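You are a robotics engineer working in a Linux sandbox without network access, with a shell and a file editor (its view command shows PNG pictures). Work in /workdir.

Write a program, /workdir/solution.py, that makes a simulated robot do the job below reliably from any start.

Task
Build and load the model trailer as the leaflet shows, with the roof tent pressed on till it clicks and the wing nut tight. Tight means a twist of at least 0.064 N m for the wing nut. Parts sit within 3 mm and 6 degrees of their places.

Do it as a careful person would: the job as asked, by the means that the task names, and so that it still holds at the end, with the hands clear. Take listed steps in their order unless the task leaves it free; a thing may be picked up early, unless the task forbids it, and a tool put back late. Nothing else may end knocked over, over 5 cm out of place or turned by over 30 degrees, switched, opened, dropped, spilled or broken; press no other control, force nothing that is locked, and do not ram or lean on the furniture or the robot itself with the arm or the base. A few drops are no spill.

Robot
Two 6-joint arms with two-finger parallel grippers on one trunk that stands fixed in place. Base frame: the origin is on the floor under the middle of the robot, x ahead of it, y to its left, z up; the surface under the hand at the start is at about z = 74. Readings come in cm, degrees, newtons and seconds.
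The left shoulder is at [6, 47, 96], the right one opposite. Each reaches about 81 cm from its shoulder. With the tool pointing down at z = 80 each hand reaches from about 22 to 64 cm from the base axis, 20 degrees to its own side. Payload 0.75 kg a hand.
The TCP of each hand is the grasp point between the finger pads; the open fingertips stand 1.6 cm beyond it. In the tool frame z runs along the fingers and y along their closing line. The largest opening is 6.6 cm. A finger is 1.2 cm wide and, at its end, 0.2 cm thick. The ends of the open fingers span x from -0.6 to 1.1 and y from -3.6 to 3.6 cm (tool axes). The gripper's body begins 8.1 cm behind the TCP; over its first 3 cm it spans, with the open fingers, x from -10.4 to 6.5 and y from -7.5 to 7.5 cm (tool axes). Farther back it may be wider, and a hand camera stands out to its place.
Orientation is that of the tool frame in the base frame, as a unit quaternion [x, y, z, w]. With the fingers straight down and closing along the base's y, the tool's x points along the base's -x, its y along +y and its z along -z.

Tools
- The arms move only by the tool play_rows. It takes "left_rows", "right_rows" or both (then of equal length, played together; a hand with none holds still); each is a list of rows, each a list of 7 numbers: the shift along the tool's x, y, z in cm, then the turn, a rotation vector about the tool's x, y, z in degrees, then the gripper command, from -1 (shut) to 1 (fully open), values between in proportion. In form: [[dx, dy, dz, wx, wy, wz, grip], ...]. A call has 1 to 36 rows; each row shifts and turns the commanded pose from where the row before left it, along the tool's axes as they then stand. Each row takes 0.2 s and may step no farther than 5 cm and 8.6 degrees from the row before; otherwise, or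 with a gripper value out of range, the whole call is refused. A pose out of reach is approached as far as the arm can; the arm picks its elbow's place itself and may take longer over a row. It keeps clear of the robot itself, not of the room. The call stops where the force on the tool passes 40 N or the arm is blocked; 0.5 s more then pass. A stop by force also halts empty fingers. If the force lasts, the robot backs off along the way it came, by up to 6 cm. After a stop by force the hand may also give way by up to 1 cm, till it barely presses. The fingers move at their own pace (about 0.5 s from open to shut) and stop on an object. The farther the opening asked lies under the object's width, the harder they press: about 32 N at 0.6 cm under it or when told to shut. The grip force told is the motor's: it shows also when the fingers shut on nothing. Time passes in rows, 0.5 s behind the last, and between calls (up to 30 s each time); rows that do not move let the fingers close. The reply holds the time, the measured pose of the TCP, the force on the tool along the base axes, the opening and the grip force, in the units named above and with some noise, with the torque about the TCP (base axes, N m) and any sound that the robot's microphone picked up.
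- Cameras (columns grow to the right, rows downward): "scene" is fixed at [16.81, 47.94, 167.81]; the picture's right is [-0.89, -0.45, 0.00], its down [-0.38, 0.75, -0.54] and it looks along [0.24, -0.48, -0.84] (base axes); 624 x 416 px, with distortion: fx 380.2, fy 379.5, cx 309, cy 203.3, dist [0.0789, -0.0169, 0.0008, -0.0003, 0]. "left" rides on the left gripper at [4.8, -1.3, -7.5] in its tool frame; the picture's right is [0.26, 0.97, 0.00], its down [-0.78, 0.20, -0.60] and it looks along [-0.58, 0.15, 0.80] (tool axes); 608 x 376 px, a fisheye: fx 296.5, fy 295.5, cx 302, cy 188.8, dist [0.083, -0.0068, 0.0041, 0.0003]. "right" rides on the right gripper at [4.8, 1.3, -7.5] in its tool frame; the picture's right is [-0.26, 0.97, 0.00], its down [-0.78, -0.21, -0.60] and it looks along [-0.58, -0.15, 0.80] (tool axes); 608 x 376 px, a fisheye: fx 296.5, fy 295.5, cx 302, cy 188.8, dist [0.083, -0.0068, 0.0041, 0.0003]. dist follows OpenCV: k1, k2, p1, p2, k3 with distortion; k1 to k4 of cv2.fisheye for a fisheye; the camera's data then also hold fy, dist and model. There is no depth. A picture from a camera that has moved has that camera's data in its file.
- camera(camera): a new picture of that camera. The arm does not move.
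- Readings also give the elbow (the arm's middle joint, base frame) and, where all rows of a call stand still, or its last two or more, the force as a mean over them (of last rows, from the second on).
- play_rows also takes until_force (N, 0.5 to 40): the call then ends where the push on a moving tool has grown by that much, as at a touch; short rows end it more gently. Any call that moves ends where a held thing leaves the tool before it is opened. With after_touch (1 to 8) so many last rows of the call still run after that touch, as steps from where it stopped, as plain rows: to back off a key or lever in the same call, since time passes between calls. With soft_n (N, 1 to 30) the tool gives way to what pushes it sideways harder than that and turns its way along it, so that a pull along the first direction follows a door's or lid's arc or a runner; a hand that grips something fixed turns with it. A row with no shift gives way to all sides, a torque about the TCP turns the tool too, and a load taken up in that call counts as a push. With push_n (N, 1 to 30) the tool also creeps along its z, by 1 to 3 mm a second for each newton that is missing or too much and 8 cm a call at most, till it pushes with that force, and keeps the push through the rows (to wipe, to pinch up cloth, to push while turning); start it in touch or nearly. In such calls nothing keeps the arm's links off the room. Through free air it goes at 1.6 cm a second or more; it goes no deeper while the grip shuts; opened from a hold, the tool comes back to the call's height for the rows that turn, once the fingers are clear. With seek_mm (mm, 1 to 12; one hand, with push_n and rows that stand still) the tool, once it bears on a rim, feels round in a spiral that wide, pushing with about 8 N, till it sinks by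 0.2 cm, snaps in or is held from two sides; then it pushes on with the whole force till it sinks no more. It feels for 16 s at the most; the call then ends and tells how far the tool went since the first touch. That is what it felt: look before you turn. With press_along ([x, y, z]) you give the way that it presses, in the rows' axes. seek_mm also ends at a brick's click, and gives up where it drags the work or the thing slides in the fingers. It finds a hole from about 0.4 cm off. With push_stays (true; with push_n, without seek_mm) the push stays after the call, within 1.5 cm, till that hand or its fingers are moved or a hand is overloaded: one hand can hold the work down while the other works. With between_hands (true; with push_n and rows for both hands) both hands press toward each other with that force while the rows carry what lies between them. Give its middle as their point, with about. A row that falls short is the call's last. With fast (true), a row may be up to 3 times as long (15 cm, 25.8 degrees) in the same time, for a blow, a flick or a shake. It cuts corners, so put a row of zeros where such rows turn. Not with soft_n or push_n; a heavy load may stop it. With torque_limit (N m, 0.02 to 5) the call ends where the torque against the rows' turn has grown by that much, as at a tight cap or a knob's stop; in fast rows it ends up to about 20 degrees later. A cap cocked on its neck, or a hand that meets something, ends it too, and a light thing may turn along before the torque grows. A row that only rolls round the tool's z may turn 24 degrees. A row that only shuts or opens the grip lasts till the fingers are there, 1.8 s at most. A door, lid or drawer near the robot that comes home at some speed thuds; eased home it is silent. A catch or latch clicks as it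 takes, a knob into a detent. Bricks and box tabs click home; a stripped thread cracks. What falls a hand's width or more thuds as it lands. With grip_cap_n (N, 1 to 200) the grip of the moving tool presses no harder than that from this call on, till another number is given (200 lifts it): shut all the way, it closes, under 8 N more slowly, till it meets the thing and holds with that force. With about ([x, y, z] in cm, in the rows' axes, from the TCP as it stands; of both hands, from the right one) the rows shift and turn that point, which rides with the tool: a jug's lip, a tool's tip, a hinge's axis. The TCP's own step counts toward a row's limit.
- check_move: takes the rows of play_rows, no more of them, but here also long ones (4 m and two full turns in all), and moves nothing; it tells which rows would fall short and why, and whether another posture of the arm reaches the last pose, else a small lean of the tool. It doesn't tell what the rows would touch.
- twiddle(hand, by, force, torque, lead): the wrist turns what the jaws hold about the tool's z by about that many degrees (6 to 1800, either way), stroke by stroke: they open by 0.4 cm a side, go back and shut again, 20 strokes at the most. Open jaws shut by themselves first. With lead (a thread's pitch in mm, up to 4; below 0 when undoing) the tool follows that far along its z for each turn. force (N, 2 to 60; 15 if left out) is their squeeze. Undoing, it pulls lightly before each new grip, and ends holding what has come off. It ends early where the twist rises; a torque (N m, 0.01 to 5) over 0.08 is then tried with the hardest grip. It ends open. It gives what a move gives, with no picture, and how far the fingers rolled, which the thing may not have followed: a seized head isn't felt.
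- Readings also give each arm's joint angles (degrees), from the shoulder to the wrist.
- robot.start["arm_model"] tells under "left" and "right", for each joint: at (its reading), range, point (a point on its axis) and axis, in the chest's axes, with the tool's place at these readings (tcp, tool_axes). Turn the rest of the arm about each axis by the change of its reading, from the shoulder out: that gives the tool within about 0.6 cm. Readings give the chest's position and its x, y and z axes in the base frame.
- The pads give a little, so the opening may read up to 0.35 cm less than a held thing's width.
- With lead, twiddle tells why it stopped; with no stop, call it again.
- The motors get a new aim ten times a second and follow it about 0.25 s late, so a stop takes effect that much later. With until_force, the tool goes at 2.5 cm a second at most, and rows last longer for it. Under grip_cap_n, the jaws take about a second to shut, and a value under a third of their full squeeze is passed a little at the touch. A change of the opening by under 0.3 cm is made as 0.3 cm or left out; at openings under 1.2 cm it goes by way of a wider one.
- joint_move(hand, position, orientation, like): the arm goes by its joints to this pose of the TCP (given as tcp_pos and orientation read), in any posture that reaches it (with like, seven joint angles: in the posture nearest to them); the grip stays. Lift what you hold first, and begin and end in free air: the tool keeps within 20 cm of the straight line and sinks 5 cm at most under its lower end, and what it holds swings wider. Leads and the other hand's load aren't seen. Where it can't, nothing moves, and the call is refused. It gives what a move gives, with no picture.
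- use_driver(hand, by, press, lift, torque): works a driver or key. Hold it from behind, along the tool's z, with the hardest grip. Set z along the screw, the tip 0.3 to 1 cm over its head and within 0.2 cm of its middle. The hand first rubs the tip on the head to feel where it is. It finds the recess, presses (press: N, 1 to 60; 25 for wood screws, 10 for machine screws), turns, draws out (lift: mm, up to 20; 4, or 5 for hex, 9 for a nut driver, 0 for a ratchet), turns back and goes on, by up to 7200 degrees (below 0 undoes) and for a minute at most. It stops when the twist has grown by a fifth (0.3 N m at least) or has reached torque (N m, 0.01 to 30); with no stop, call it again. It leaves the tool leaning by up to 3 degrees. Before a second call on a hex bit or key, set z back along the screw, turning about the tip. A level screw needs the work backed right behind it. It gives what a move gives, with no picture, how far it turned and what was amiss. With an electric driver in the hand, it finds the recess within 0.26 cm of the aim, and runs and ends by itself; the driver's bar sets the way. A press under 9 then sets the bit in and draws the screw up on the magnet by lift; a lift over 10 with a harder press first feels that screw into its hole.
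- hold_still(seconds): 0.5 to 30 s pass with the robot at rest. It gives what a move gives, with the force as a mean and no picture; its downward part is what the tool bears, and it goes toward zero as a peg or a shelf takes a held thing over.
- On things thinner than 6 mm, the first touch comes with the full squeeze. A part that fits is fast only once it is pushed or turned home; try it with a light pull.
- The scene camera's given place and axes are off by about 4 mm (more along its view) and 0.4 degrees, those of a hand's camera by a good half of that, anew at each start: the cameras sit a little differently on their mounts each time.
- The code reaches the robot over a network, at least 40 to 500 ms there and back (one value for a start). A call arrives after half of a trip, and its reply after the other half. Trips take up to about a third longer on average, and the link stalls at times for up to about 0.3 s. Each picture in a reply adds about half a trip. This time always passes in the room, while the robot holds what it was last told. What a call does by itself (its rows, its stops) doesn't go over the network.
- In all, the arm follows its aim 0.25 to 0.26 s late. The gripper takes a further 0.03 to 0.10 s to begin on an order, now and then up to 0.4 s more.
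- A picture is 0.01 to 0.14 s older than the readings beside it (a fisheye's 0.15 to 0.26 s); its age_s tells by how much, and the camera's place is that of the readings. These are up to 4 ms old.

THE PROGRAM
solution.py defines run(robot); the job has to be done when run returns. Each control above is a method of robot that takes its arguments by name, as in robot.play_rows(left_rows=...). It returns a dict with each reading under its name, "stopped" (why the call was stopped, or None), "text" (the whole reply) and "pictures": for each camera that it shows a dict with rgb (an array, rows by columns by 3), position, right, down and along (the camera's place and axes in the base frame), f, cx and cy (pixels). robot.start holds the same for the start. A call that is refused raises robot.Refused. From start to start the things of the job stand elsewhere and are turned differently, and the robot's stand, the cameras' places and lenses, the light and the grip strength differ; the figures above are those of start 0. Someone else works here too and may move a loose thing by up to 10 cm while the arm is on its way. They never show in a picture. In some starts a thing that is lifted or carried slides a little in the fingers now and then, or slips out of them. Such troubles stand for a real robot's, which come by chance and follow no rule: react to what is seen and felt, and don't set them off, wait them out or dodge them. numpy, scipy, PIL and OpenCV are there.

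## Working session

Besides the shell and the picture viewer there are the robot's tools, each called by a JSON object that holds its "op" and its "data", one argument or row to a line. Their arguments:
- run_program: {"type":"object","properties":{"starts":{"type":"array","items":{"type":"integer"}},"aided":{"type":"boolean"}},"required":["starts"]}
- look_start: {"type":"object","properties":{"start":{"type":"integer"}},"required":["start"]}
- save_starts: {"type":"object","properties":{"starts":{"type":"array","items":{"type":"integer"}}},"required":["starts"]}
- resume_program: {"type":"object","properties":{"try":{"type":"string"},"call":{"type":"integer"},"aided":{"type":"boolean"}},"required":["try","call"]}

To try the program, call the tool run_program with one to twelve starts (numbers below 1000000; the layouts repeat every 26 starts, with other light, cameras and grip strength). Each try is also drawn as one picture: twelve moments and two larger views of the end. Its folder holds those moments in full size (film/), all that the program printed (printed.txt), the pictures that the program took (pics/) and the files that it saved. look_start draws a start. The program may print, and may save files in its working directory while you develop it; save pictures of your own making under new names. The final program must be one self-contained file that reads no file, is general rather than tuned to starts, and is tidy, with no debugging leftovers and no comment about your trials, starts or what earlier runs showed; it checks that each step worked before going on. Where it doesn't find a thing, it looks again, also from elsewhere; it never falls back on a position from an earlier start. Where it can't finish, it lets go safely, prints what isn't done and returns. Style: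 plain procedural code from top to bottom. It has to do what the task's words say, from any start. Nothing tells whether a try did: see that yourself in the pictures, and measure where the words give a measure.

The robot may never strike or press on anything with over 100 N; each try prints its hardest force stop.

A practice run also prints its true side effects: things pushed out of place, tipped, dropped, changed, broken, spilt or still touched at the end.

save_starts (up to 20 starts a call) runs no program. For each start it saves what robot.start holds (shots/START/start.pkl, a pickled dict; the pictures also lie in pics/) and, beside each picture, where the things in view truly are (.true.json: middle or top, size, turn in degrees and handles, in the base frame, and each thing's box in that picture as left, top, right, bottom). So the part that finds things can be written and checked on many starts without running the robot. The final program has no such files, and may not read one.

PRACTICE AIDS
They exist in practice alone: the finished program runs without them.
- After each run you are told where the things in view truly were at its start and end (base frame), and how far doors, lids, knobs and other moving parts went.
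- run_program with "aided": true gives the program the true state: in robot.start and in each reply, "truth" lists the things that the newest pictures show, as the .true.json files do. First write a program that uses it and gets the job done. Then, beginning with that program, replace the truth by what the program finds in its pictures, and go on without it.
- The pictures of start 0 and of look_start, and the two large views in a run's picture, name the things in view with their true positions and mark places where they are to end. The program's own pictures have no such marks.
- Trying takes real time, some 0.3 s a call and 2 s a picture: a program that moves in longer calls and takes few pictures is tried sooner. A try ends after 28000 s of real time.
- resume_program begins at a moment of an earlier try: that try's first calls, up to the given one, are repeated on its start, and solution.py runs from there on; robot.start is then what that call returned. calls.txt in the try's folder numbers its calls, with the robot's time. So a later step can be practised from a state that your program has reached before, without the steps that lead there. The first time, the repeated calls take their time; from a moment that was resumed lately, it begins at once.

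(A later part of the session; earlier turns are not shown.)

```bash
cd /workdir/runs; seg(){ awk -v a="CHECKPOINT $2 " -v b="CHECKPOINT $3 " 'index($0,a){p=1} index($0,b){p=0} p' $1/trace.txt | grep -v "carrier\|   try\|large" | cut -c1-${4:-170}; }; seg 023_start115 15 16 200| head -52
```

```text
[876] CHECKPOINT 15 time 1502.90 real 2736.04
[876] MOVE wheel 1 right True 1.97 5.66 lean 34.32 35.00 [0.21 0.37 2.4 ] [ 50.18 -22.35  88.77] 1502.90
[878]    sight wheel 1 0.87 88.06 [-0.12 -0.02  0.12 -1.11  0.06 -0.  ]
[881]    sight wheel 1 0.94 101.58 [-0.02  0.01  0.05 -0.08  0.01 -0.  ]
[883]    in [ 0.03 -0.02  0.01 -0.1   0.13  0.09]
[884]    shut 5.58 5.66 29.30
[887]    load wheel 1 0.85 89.55 [-0.06 -0.01 -0.03  0.24 -0.6  -0.17]
[887]    trailer 0.75 243.13 [ 0.09 -0.04  0.05 -0.24  0.35 -0.47]
[890]    load wheel 1 0.89 93.55 [-0.   -0.01  0.    0.08 -0.03 -0.05]
[890]    trailer 0.68 236.18 [-0.02  0.09  0.08  0.46  0.25 -0.05]
[890]   over 3.48 [-0.02  0.06  3.32 -0.22  0.39 -0.01]
[890]   ready 0 0.05 [-0.02  0.06  3.32 -0.22  0.39 -0.01]
[891]   lowered 2.83 [ 0.06 -0.1   3.04 -0.14 -0.19 -0.19] [0.2, 0.9, 5.1]
[892]   lowered 2.34 [ 0.11 -0.13  3.03 -0.57 -0.01  0.18] [0.2, 3.0, 11.9]
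[893]    load wheel 1 0.85 89.10 [-0.01  0.    0.01 -0.02 -0.03  0.02]
[893]    trailer 0.71 240.88 [ 0.01  0.02 -0.02 -0.12  0.12 -0.02]
[893]   in? 0.15 3.07 [ 0.05 -0.14  3.04 -0.46 -0.13  0.05]
[893]   MISSED wheel 1 False
[896]   POST 7 6.35 0.25316615502632583 [-0.25 -0.93 -0.26] 19.01
[898]    load wheel 1 0.85 89.78 [ 0.    0.   -0.01  0.01  0.03 -0.  ]
[898]    trailer 0.71 240.37 [-0.03 -0.02 -0.    0.11  0.29 -0.33]
[899]    trailer 0.65 839.27 [ 0.08 -0.2   0.15 -0.13 -0.03  0.2 ]
[899]    across 0.90 28.94 [-0.02 -0.02 -0.06  0.16  0.67 -0.  ]
[899]   over 3.48 [-0.   -0.06  3.5  -0.01  0.55 -0.05]
[907]   ready 2 0.04 [ 0.    0.05  3.28  0.05 -0.03  0.16]
[908]   lowered 2.83 [ 0.07 -0.03  2.96 -0.06 -0.12  0.14] [-0.1, 0.6, 3.4]
[909]   lowered 2.34 [ 0.07 -0.    2.48 -0.19  0.05  0.11] [-0.7, 0.4, 3.0]
[910]   lowered 1.84 [ 0.1  -0.03  1.99 -0.21 -0.05  0.04] [-0.3, -0.1, 3.7]
[911]   lowered 1.34 [ 0.19 -0.01  1.91 -0.47 -0.14  0.62] [-1.2, 2.8, 13.5]
[912]    load wheel 1 0.85 89.54 [-0.01 -0.01 -0.07 -0.49  0.15  0.33]
[912]    trailer 0.70 244.88 [ 0.02  0.25  0.06  0.22  0.17 -0.07]
[913]    trailer 0.65 797.61 [ 0.06 -0.32  0.1  -0.57  0.04  0.02]
[913]    across 0.78 23.95 [-0.01 -0.02 -0.05  0.12  0.65 -0.  ]
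[913]   in? 0.10 1.91 [-0.01 -0.08  1.88 -0.6   0.06  0.56]
[919]    trailer 0.71 247.61 [-0.01 -0.22 -0.03 -0.2   0.24 -0.46]
[919]    sight wheel 1 0.28 28.10 [-0.25  0.29 -0.09 -0.43  0.32 -0.05]
[921]    trailer 0.69 649.19 [-0.07  0.1   0.06 -0.13  0.01  0.06]
[921]    sight wheel 1 0.49 43.53 [-0.03  0.03  0.1   0.53 -0.5   0.  ]
[923]    trailer 0.58 726.50 [-0.13 -0.08  0.02  0.22  0.51  0.09]
[923]    sight wheel 1 0.28 25.74 [ 0.02 -0.05  0.11 -0.6   0.95  0.  ]
[925]    trailer 0.58 682.78 [ 0.16 -0.18 -0.01 -0.63 -0.62  0.26]
[925]    sight wheel 1 0.38 36.32 [ 0.19 -0.53  0.16 -1.47  0.28  0.01]
[925] MOVE wheel 1 right True 0.00 5.66 lean 0.30 0.00 [0.4  0.   2.41] [ 50.33 -22.41  88.77] 1592.00
[927]    sight wheel 1 0.50 49.34 [ 0.95 -0.17  0.25  2.63 -6.13  0.02]
[933] SEARCH wheel 1 [ 50.34 -22.39  74.78] 0.40 False
[940] SEARCH wheel 1 [35.56 20.34 74.78] 0.40 False
[946] SEARCH wheel 1 [57.56 20.33 74.78] 0.40 False
[953] SEARCH wheel 1 [37.55 -3.66 74.78] 0.48 [20.69 -3.28 76.78 87.99  6.63  6.89]
[960] SEARCH wheel 1 [ 37.54 -25.66  74.78] 0.40 False
[967] SEARCH wheel 1 [ 39.53 -49.66  74.78] 0.40 False
[973] SEARCH wheel 1 [ 57.54 -31.67  74.78] 0.40 False
[980] SEARCH wheel 1 [35.56 20.34 74.78] 0.40 False
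```

```bash
cd /workdir/runs; seg(){ awk -v a="CHECKPOINT $2 " -v b="CHECKPOINT $3 " 'index($0,a){p=1} index($0,b){p=0} p' $1/trace.txt | grep -v "carrier\|   try\|large" | cut -c1-${4:-170}; }; seg 023_start111 16 19 200| head -75
```

```text
[836] CHECKPOINT 16 time 1408.80 real 2488.16
[836] MOVE tent 1 right True 0.00 5.18 lean 0.41 0.00 [0.4  0.   2.76] [ 46.88 -16.76  88.84] 1408.80
[838]    sight tent 1 0.85 123.08 [-0.09  0.05  0.07 -0.05  0.16 -0.19]
[841]    sight tent 1 0.85 142.04 [-0.04  0.    0.04  0.41  0.39  0.1 ]
[845]    in [-0.17 -0.1  -0.17  0.06 -0.39 -0.02]
[846]    shut 5.08 5.18 33.10
[849]    load tent 1 0.86 134.55 [ 0.01  0.   -0.02 -0.1   0.39 -0.02]
[849]    trailer 0.76 227.11 [-0.05 -0.03  0.14 -0.02  0.61  0.12]
[852]    load tent 1 0.83 127.48 [ 0.01  0.03 -0.02  0.59  0.3   0.23]
[852]    trailer 0.69 248.22 [-0.   -0.02  0.03 -0.12  0.07 -0.06]
[852]   over 0.80 [-0.21  0.06  0.8  -0.64  0.83 -0.3 ]
[853]   ready 0 0.03 [ 0.02  0.01  0.64  0.24  0.11 -0.26]
[854]   lowered 0.25 [ 0.1   0.    0.2   0.04 -0.15  0.22] [2.0, 2.0, 4.5]
[855]   lowered -0.15 [ 0.17 -0.03  0.17 -0.21 -0.19  0.12] [3.3, 3.3, 9.9]
[856]    load tent 1 0.79 122.57 [-0.   -0.03  0.01 -0.46  0.05 -0.3 ]
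[856]    trailer 0.59 224.49 [-0.   -0.01  0.08 -0.83  0.22 -0.25]
[856]   in? 0.09 0.20 [ 0.04 -0.01  0.13  0.21 -0.82  0.66]
[857]   pressed 1 [-3.9, -0.9, 28.1]
[862]    trailer 0.68 527.30 [-0.05 -0.1  -0.09  0.46  0.19  0.31]
[862]    sight tent 1 0.86 134.02 [-0.13  0.01  0.   -0.73  0.6   0.  ]
[862]   seated? 0.13 0.08 [-0.13  0.01  0.   -0.73  0.6   0.  ]
[862] CHECKPOINT 17 time 1445.80 real 2560.72
[862] MOVE nut 1 left False 4.80 3.02 lean 0.44 0.00 [-0.   -0.1   2.76] [27.25  0.75 73.95] 1445.80
[865]    sight nut 1 0.71 46.94 [ 0.12  0.01 -0.   -0.   -0.   -2.84]
[868]    sight nut 1 0.77 59.23 [ 0.01 -0.05 -0.03  0.2   0.05 -0.26]
[870]    in [ 0.02 -0.01 -0.03  0.01 -0.08  0.06]
[871]    shut 2.87 3.02 33.40
[874]    load nut 1 0.64 46.20 [-0.    0.01  0.01  0.29  0.7  -0.33]
[876]    down [-0.01 -0.   -0.19  0.26  0.04  0.24]
[880] MOVE nut 1 right True 0.30 3.02 lean 0.00 0.00 [-0.   -0.1   2.11] [ 47.19 -25.71  91.49] 1483.20
[883]    sight nut 1 0.78 52.92 [ 0.01  0.02 -0.08  0.44 -0.32  0.3 ]
[886]    sight nut 1 0.84 65.15 [ 0.01 -0.03  0.04  0.16  0.18  0.03]
[888]    in [-0.01  0.02  0.06  0.13 -0.05  0.2 ]
[889]    shut 2.87 3.02 33.10
[893]    load nut 1 0.69 49.25 [ 0.01 -0.02 -0.05 -0.48  1.12  0.19]
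[893]    trailer 0.69 894.65 [ 0.08  0.05  0.13  0.07  0.6  -0.18]
[896]    load nut 1 0.66 47.51 [ 0.    0.   -0.01  0.49 -0.32  0.19]
[896]    trailer 0.65 859.20 [-0.03 -0.04 -0.04 -0.38 -0.34  0.13]
[896]   over 1.23 [-0.02  0.08  1.28 -0.53  0.51 -0.04]
[897]   ready 0 0.05 [ 0.02  0.03  1.05 -0.22  0.09 -0.09]
[898]   lowered 0.69 [ 0.03  0.04  0.79 -0.03  0.13 -0.05] [8.6, 5.0, 0.2]
[899]   lowered 0.30 [-0.09 -0.04  0.51 -0.02  0.13 -0.07] [0.9, 1.0, 6.5]
[900]    load nut 1 0.67 48.23 [ 0.04  0.02 -0.05 -0.96  0.61 -0.3 ]
[900]    trailer 0.66 833.96 [-0.    0.02 -0.01 -0.24  0.01  0.02]
[900]   in? 0.02 0.54 [-0.01  0.02  0.54  0.51 -0.81  0.21]
[905]    trailer 0.68 601.59 [-0.14 -0.12  0.03 -0.47  0.34  0.74]
[905]    sight nut 1 0.70 57.23 [ 0.12 -0.25 -0.03 -1.11  0.05  1.08]
[905]   stroke True [-0.01  0.03  0.36] -29.60 0.03 1534.10
[908]    regrip 2.87 [-0.15  0.04 -0.12  0.06 -0.55 -0.1 ]
[912]    trailer 0.70 619.26 [-0.08 -0.02 -0.05 -0.07 -0.29 -0.16]
[912]    sight nut 1 0.33 25.75 [-0.06  0.19  0.   -0.78  1.19 -1.07]
[912]   stroke False [0.29 0.44 0.54] -29.80 0.00 1551.80
[915] MOVE nut 1 right True 0.00 3.02 lean 0.98 0.00 [-0.   -0.1   2.11] [ 47.08 -25.68  91.49] 1556.90
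[917]    sight nut 1 0.68 44.18 [ 0.03  0.56 -0.05 -0.01 -0.83 -0.5 ]
[920]    sight nut 1 0.66 50.81 [-0.01 -0.   -0.01  0.42  0.18 -0.33]
[922]    in [-0.01 -0.06  0.01 -0.02  0.15  0.04]
[923]    shut 2.87 3.02 32.70
[926]    load nut 1 0.78 55.82 [ 0.01 -0.   -0.07  1.05  0.57 -0.01]
[926]    trailer 0.38 469.23 [ 0.19  0.06 -0.09  0.09  0.38 -0.09]
[932] INSERT FAILED
[935]    load nut 1 0.71 50.79 [-0.05  0.01  0.06 -0.48  0.09  0.38]
[937]    down [ 0.1  -0.45  0.41 -0.77  0.4   0.31]
[941] MOVE nut 1 right True 0.01 3.02 lean 0.96 0.00 [0.   0.1  2.11] [ 47.08 -25.68  91.49] 1625.50
[943]    sight nut 1 0.75 49.32 [ 0.33 -0.35 -0.07 -1.25  0.54  0.64]
[946]    sight nut 1 0.73 56.45 [-0.    0.03 -0.04 -0.28  0.03 -0.16]
[948]    in [ 0.    0.06 -0.03 -0.13  0.07  0.1 ]
[949]    shut 2.87 3.02 32.70
[953]    load nut 1 0.80 56.91 [-0.01 -0.01 -0.05 -0.13 -0.27 -0.06]
[953]    trailer 0.29 377.96 [ 0.17 -0.12  0.23 -0.67 -0.22 -0.18]
[959] INSERT FAILED
[963]    load nut 1 0.75 53.86 [ 0.   -0.   -0.02 -0.08 -1.26 -0.63]
[965]    down [-0.23 -0.25  0.25 -0.72  0.69  0.15]
[969] MOVE nut 1 right True 0.00 3.02 lean 2.10 0.00 [-0.   -0.1   2.11] [ 47.08 -25.68  91.49] 1707.50
[971]    sight nut 1 0.21 13.47 [-0.34 -0.1   0.01  0.2  -0.16  1.38]
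[976] SEARCH nut 1 [ 46.95 -25.2   74.8 ] 0.40 False
```

```bash
cd /workdir/dev; python3 ov.py 023_start109 "[923,924,942,963,980,1002]" 2 "(120,0,500,300)" 2
```

```text
(no output)
```

View /workdir/v/a.png

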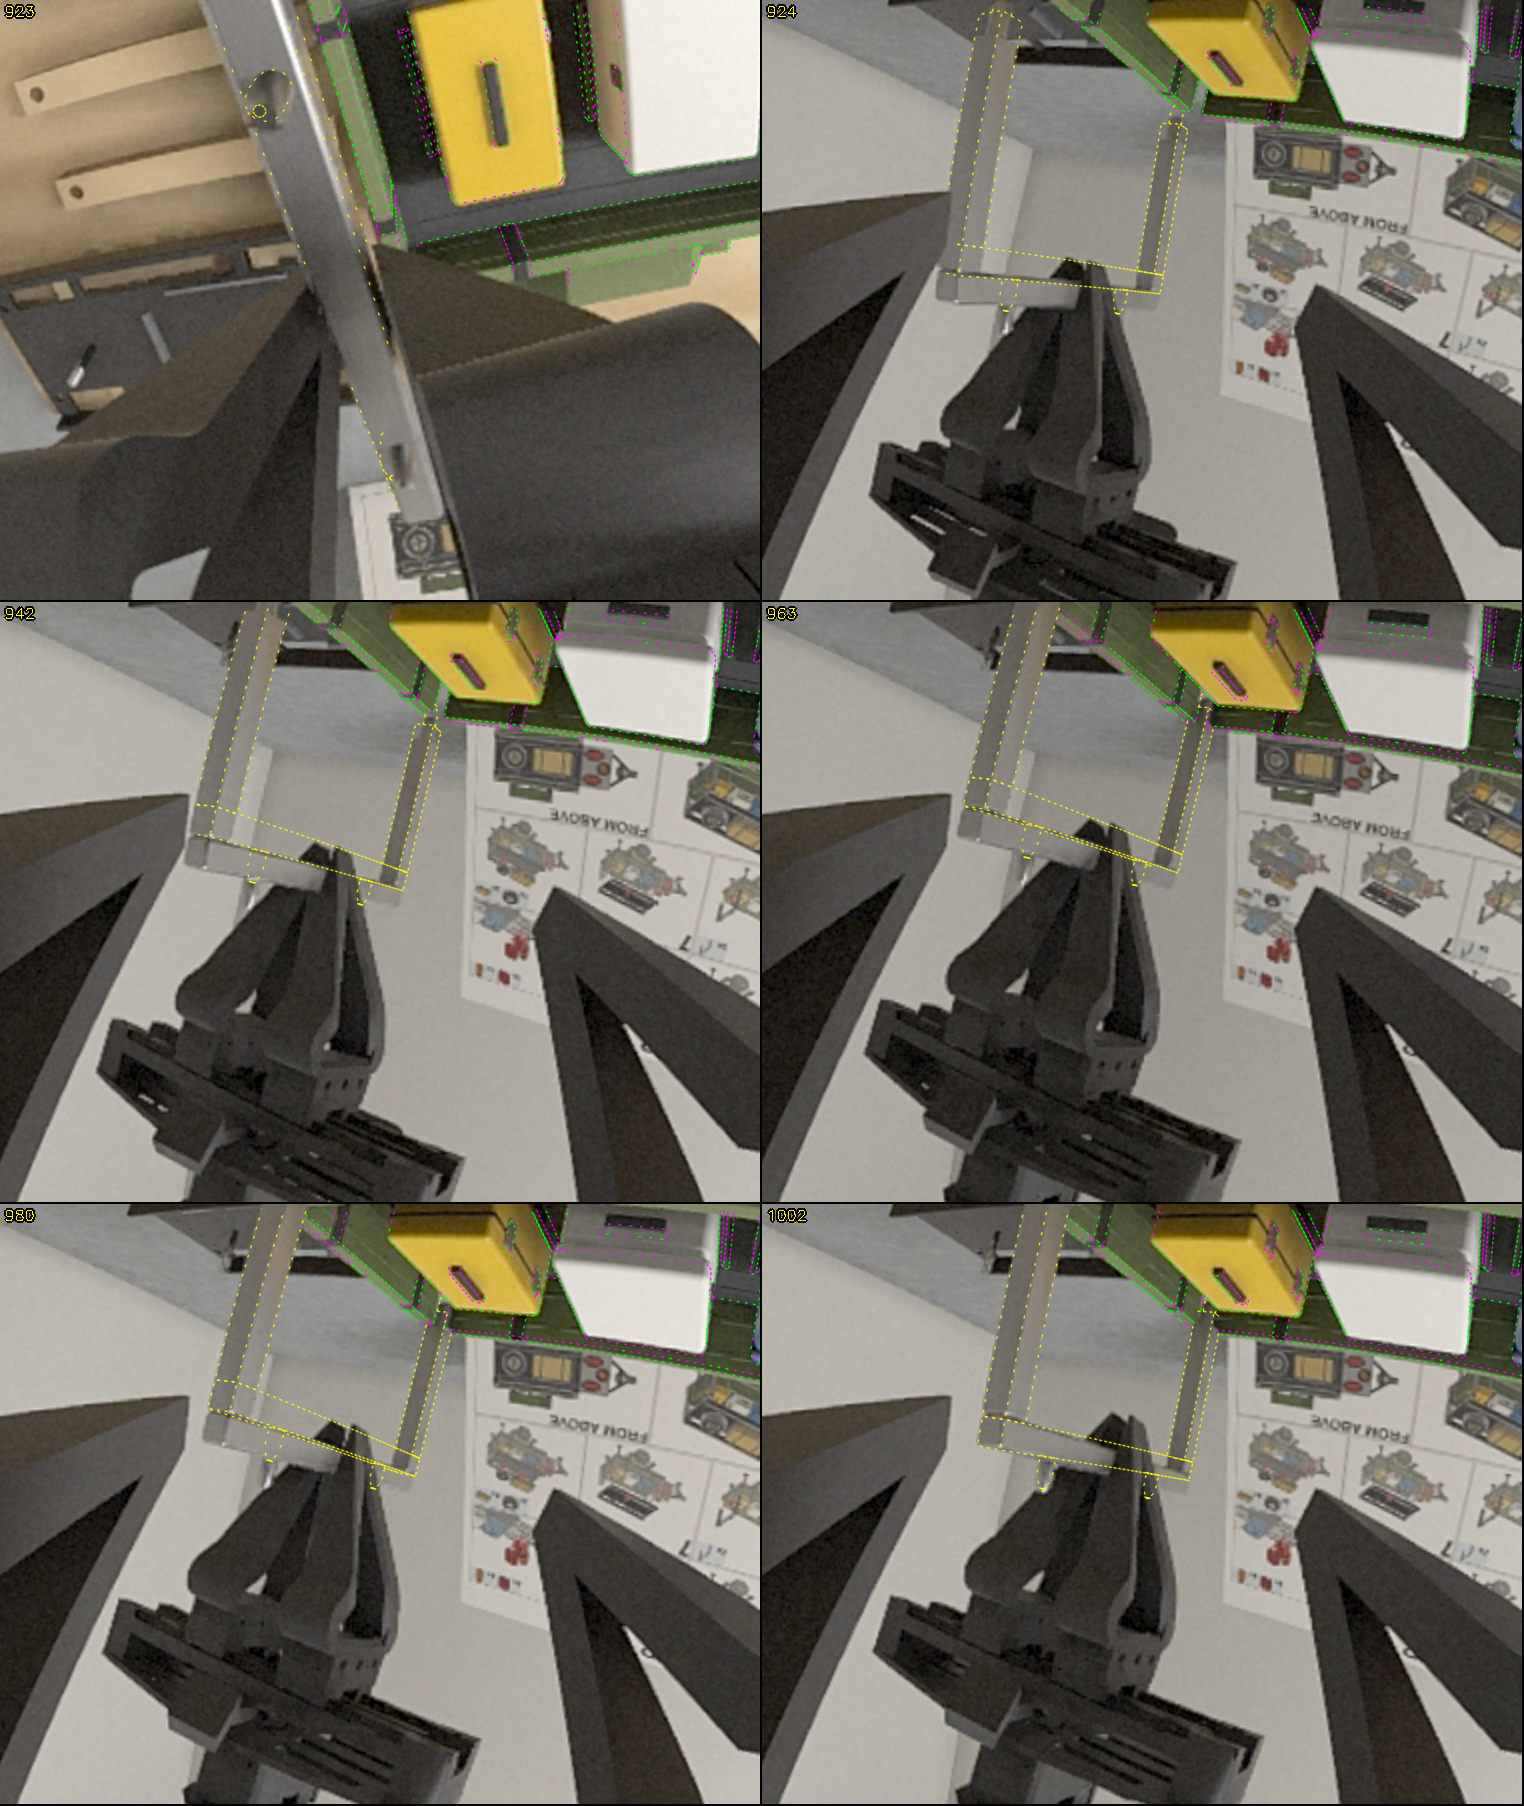

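```bash
cd /workdir/dev; python3 ov.py 023_start109 "[908,911]" 2 "(100,0,520,376)" 2; cp ../v/a.png ../v/b.png;  python3 ov.py 023_start110 "[945,948]" 2 "(100,0,520,376)" 2; python3 -c "
import cv2,numpy as np
cv2.imwrite('/workdir/v/a.png',np.vstack([cv2.imread('/workdir/v/b.png'),cv2.imread('/workdir/v/a.png')]))"
```

```text
(no output)
```

View /workdir/v/a.png

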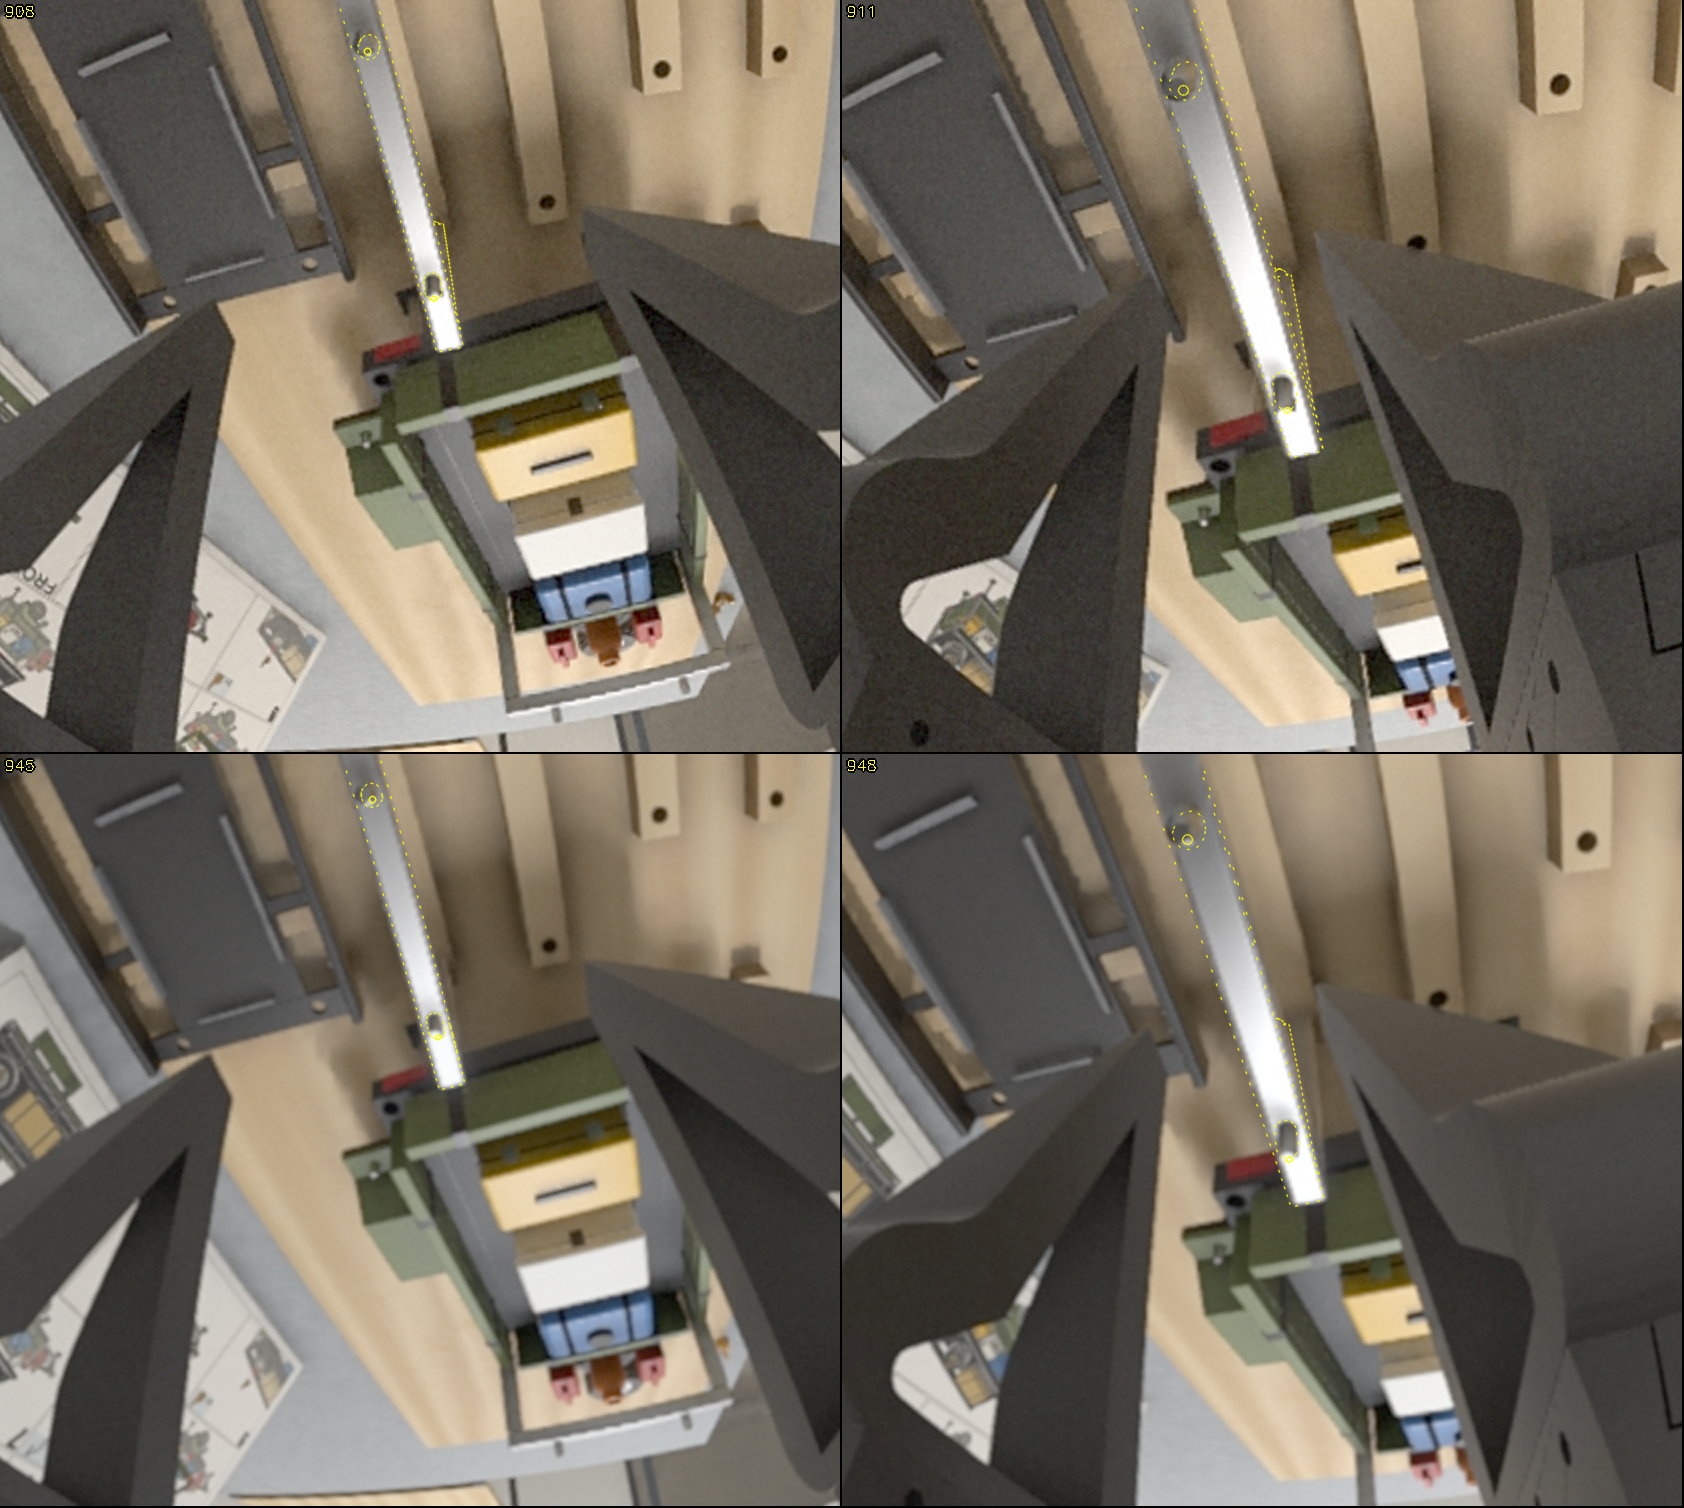

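```bash
cd /workdir/dev; python3 ov.py 023_start115 "[919,921,923,927]" 2 "(130,0,480,300)" 2
```

```text
(no output)
```

```bash
cd /workdir; wc -l src/*; cat src/10_geometry.py src/20_shapes.py
```

```text
   127 src/10_geometry.py
    94 src/20_shapes.py
   169 src/25_models.py
   177 src/30_vision.py
   160 src/40_arms.py
   123 src/45_space.py
   126 src/50_sight.py
   331 src/55_find.py
   162 src/60_plan.py
   247 src/70_hands.py
   189 src/75_insert.py
   201 src/80_steps.py
    76 src/90_job.py
  2182 total
from itertools import chain, product

import cv2
import numpy as np
from scipy.optimize import least_squares
from scipy.spatial import ConvexHull, KDTree
from scipy.spatial.transform import Rotation

# ---------------------------------------------------------------------------------------------
# Frames and cameras. Lengths are in cm, angles in degrees, frames are 4 x 4 matrices.
# ---------------------------------------------------------------------------------------------


def frame(position=(0, 0, 0), rotation=None):
    m = np.eye(4)
    m[:3, 3] = position
    if rotation is not None:
        m[:3, :3] = rotation
    return m


def turn(axis, angle):
    """The frame turned about the x (0), y (1) or z (2) axis."""
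    c, s = np.cos(np.radians(angle)), np.sin(np.radians(angle))
    i, j = (axis + 1) % 3, (axis + 2) % 3
    m = np.eye(4)
    m[i, i], m[i, j], m[j, i], m[j, j] = c, -s, s, c
    return m


def flat(x, y, z, yaw=0.0):
    return frame((x, y, z)) @ turn(2, yaw)


def raised(m, height):
    return frame((0, 0, height)) @ m


def backed(m, distance):
    return m @ frame((0, 0, -distance))


def inverse(m):
    return frame(-m[:3, :3].T @ m[:3, 3], m[:3, :3].T)


def carry(m, points):
    return np.asarray(points, float) @ m[:3, :3].T + m[:3, 3]


def from_twist(d):
    return frame(d[:3], Rotation.from_rotvec(np.radians(d[3:])).as_matrix())


def to_twist(m):
    return np.r_[m[:3, 3], np.degrees(Rotation.from_matrix(m[:3, :3]).as_rotvec())]


def gap(a, b):
    """Distance and angle between two frames."""
    d = to_twist(inverse(a) @ b)
    return np.linalg.norm(d[:3]), np.linalg.norm(d[3:])


def blend(a, b, share):
    return a @ from_twist(share * to_twist(inverse(a) @ b))


def yaw_of(m):
    return np.degrees(np.arctan2(m[1, 0] - m[0, 1], m[0, 0] + m[1, 1]))


def tilt_of(m):
    return np.degrees(np.arccos(np.clip(m[2, 2], -1, 1)))


def unit(v):
    v = np.asarray(v, float)
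    return v / (np.linalg.norm(v, axis=-1, keepdims=True) + 1e-12)


def skew(v):
    return np.cross(np.eye(3), v)


def adjoint(m):
    """Turns a small twist given in the frame m into the same motion in m's parent frame."""
    r = m[:3, :3]
    return np.block([[r, np.radians(skew(m[:3, 3]) @ r)], [np.zeros((3, 3)), r]])


def spread(*sigmas):
    return np.diag(np.square(np.array(sigmas, float)))


def to_pixels(lens, p):
    """Pixels of points given in the camera's frame."""
    k = lens["dist"]
    if lens["model"] == "fisheye":
        r = np.hypot(p[..., 0], p[..., 1]) + 1e-9
        t = np.arctan2(r, p[..., 2])
        s = t * (1 + t**2 * (k[0] + t**2 * (k[1] + t**2 * (k[2] + t**2 * k[3])))) / r
        x, y = p[..., 0] * s, p[..., 1] * s
    else:
        depth = np.maximum(p[..., 2], 1e-3)
        a, b = np.clip(p[..., 0] / depth, -1.3, 1.3), np.clip(p[..., 1] / depth, -1.3, 1.3)
        r2 = a * a + b * b
        s = 1 + r2 * (k[0] + r2 * (k[1] + r2 * k[4]))
        x = a * s + 2 * k[2] * a * b + k[3] * (r2 + 2 * a * a)
        y = b * s + 2 * k[3] * a * b + k[2] * (r2 + 2 * b * b)
    return np.stack([lens["f"] * x + lens["cx"], lens["fy"] * y + lens["cy"]], -1)


def to_rays(lens, pixels):
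    """Unit directions, in the camera's frame, of pixels."""
    pixels = np.asarray(pixels, float)
    x, y = (pixels[..., 0] - lens["cx"]) / lens["f"], (pixels[..., 1] - lens["cy"]) / lens["fy"]
    fisheye = lens["model"] == "fisheye"
    k = lens["dist"][:4] if fisheye else (*lens["dist"][:2], lens["dist"][4], 0)
    d = np.hypot(x, y) + 1e-9
    t = d
    for _ in range(12):
        t = d / (1 + t**2 * (k[0] + t**2 * (k[1] + t**2 * (k[2] + t**2 * k[3]))))
    t = t if fisheye else np.arctan(t)
    return np.stack([x / d * np.sin(t), y / d * np.sin(t), np.cos(t)], -1)


# ---------------------------------------------------------------------------------------------
# Shapes: each is a set of convex solids and painted outlines, with points along its edges.
# ---------------------------------------------------------------------------------------------


def block(x0, x1, y0, y1, z0, z1, r=0.0):
    """Corners of a box whose edges are rounded by r."""
    low, high = np.minimum([x0, y0, z0], [x1, y1, z1]) + r, np.maximum([x0, y0, z0], [x1, y1, z1]) - r
    signs = np.array([(i, j, k) for i in (-1, 1) for j in (-1, 1) for k in (-1, 1)])
    bulge = unit([(1, 0, 0), (0, 1, 0), (0, 0, 1), (1, 1, 0), (1, 0, 1), (0, 1, 1)]) if r else np.zeros((1, 3))
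    return np.concatenate([np.where(s > 0, high, low) + r * s * bulge for s in signs])


def slab(half_x, half_y, z0, z1, r=0.0):
    return block(-half_x, half_x, -half_y, half_y, z0, z1, r)


def ring(x, y, z, radius, n=16):
    a = np.arange(n) * 2 * np.pi / n
    return np.c_[x + radius * np.cos(a), y + radius * np.sin(a), np.full(n, z)]


def lathe(x, y, profile, n=16):
    """A solid of revolution from (radius, height) pairs."""
    return np.concatenate([ring(x, y, z, radius, n) for radius, z in profile])


def peg(x, y, z, length, radius=0.25):
    return lathe(x, y, [(radius, z), (radius, z + 0.65 * length), (0.3 * radius, z + length)], 10)


def strut(a, b, width, z0, z1):
    side = unit([a[1] - b[1], b[0] - a[0]]) * width / 2
    return np.array([(*(np.array(p) + s * side), z) for p in (a, b) for s in (-1, 1) for z in (z0, z1)])


def circle_mark(x, y, z, radius, n=12):
    points = ring(x, y, z, radius / np.cos(np.pi / n) ** 0.67, n)
    return np.vstack([points, points[:1]]), (0, 0, 1)


def strap_marks(x, width, half_y, z0, z1):
    """Both borders of a strap that runs up one side of a body, over its top and down again."""
    marks = []
    for at in (x - width / 2, x + width / 2):
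        marks.append((np.array([(at, -half_y, z1), (at, half_y, z1)]), (0, 0, 1)))
        marks += [(np.array([(at, s * half_y, z0), (at, s * half_y, z1)]), (0, s, 0)) for s in (-1, 1)]
    return marks


def make_shape(solids, marks=(), screens=(), spacing=0.3):
    """Screens are solids that hide what lies behind them but whose own edges aren't followed."""
    planes, edges, base = [], [], 0
    for index, points in enumerate([*solids, *screens]):
        hull = ConvexHull(points)
        planes.append(np.unique(hull.equations.round(5), axis=0))
        if index >= len(solids):
            continue
        for i, (corners, others) in enumerate(zip(hull.simplices, hull.neighbors)):
            for k, j in enumerate(others):
                n1, n2 = hull.equations[i, :3], hull.equations[j, :3]
                if j > i and n1 @ n2 < 0.9998:
                    edges.append((*(base + np.delete(corners, k)), *n1, *n2, n1 @ n2 < 0.62))
        base += len(points)
    for points, normal in marks:
        edges += [(base + i, base + i + 1, *normal, *normal, True) for i in range(len(points) - 1)]
        base += len(points)
    corners = np.concatenate([*solids, *(points for points, _ in marks)])
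    edges = np.array(edges, float)
    ends = edges[:, :2].astype(int)
    lengths = np.linalg.norm(corners[ends[:, 1]] - corners[ends[:, 0]], axis=1)
    counts = np.maximum(1, np.round(lengths / spacing)).astype(int)
    which = np.repeat(np.arange(len(edges)), counts)
    share = np.concatenate([(np.arange(n) + 0.5) / n for n in counts])[:, None]
    a, b = corners[ends[which, 0]], corners[ends[which, 1]]
    bodies = [*solids, *screens]
    middles = np.array([(points.min(0) + points.max(0)) / 2 for points in bodies])
    radii = np.array([np.linalg.norm(points - middle, axis=1).max() for points, middle in zip(bodies, middles)])
    return {"points": a + share * (b - a), "steps": (b - a) / counts[which, None], "sharp": edges[which, 8] > 0,
            "normals": edges[which, 2:8].reshape(-1, 2, 3), "planes": planes, "solids": bodies,
            "middles": middles, "radii": radii}


def joined(members):
    """One shape out of several, each given with its pose."""
    whole = {"planes": [planes @ inverse(pose) for shape, pose in members for planes in shape["planes"]],
             "solids": [carry(pose, solid) for shape, pose in members for solid in shape["solids"]]}
    for key in ("points", "middles"):
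        whole[key] = np.concatenate([carry(pose, shape[key]) for shape, pose in members])
    for key in ("steps", "normals"):
        whole[key] = np.concatenate([shape[key] @ pose[:3, :3].T for shape, pose in members])
    for key in ("sharp", "radii"):
        whole[key] = np.concatenate([shape[key] for shape, _ in members])
    return whole
```

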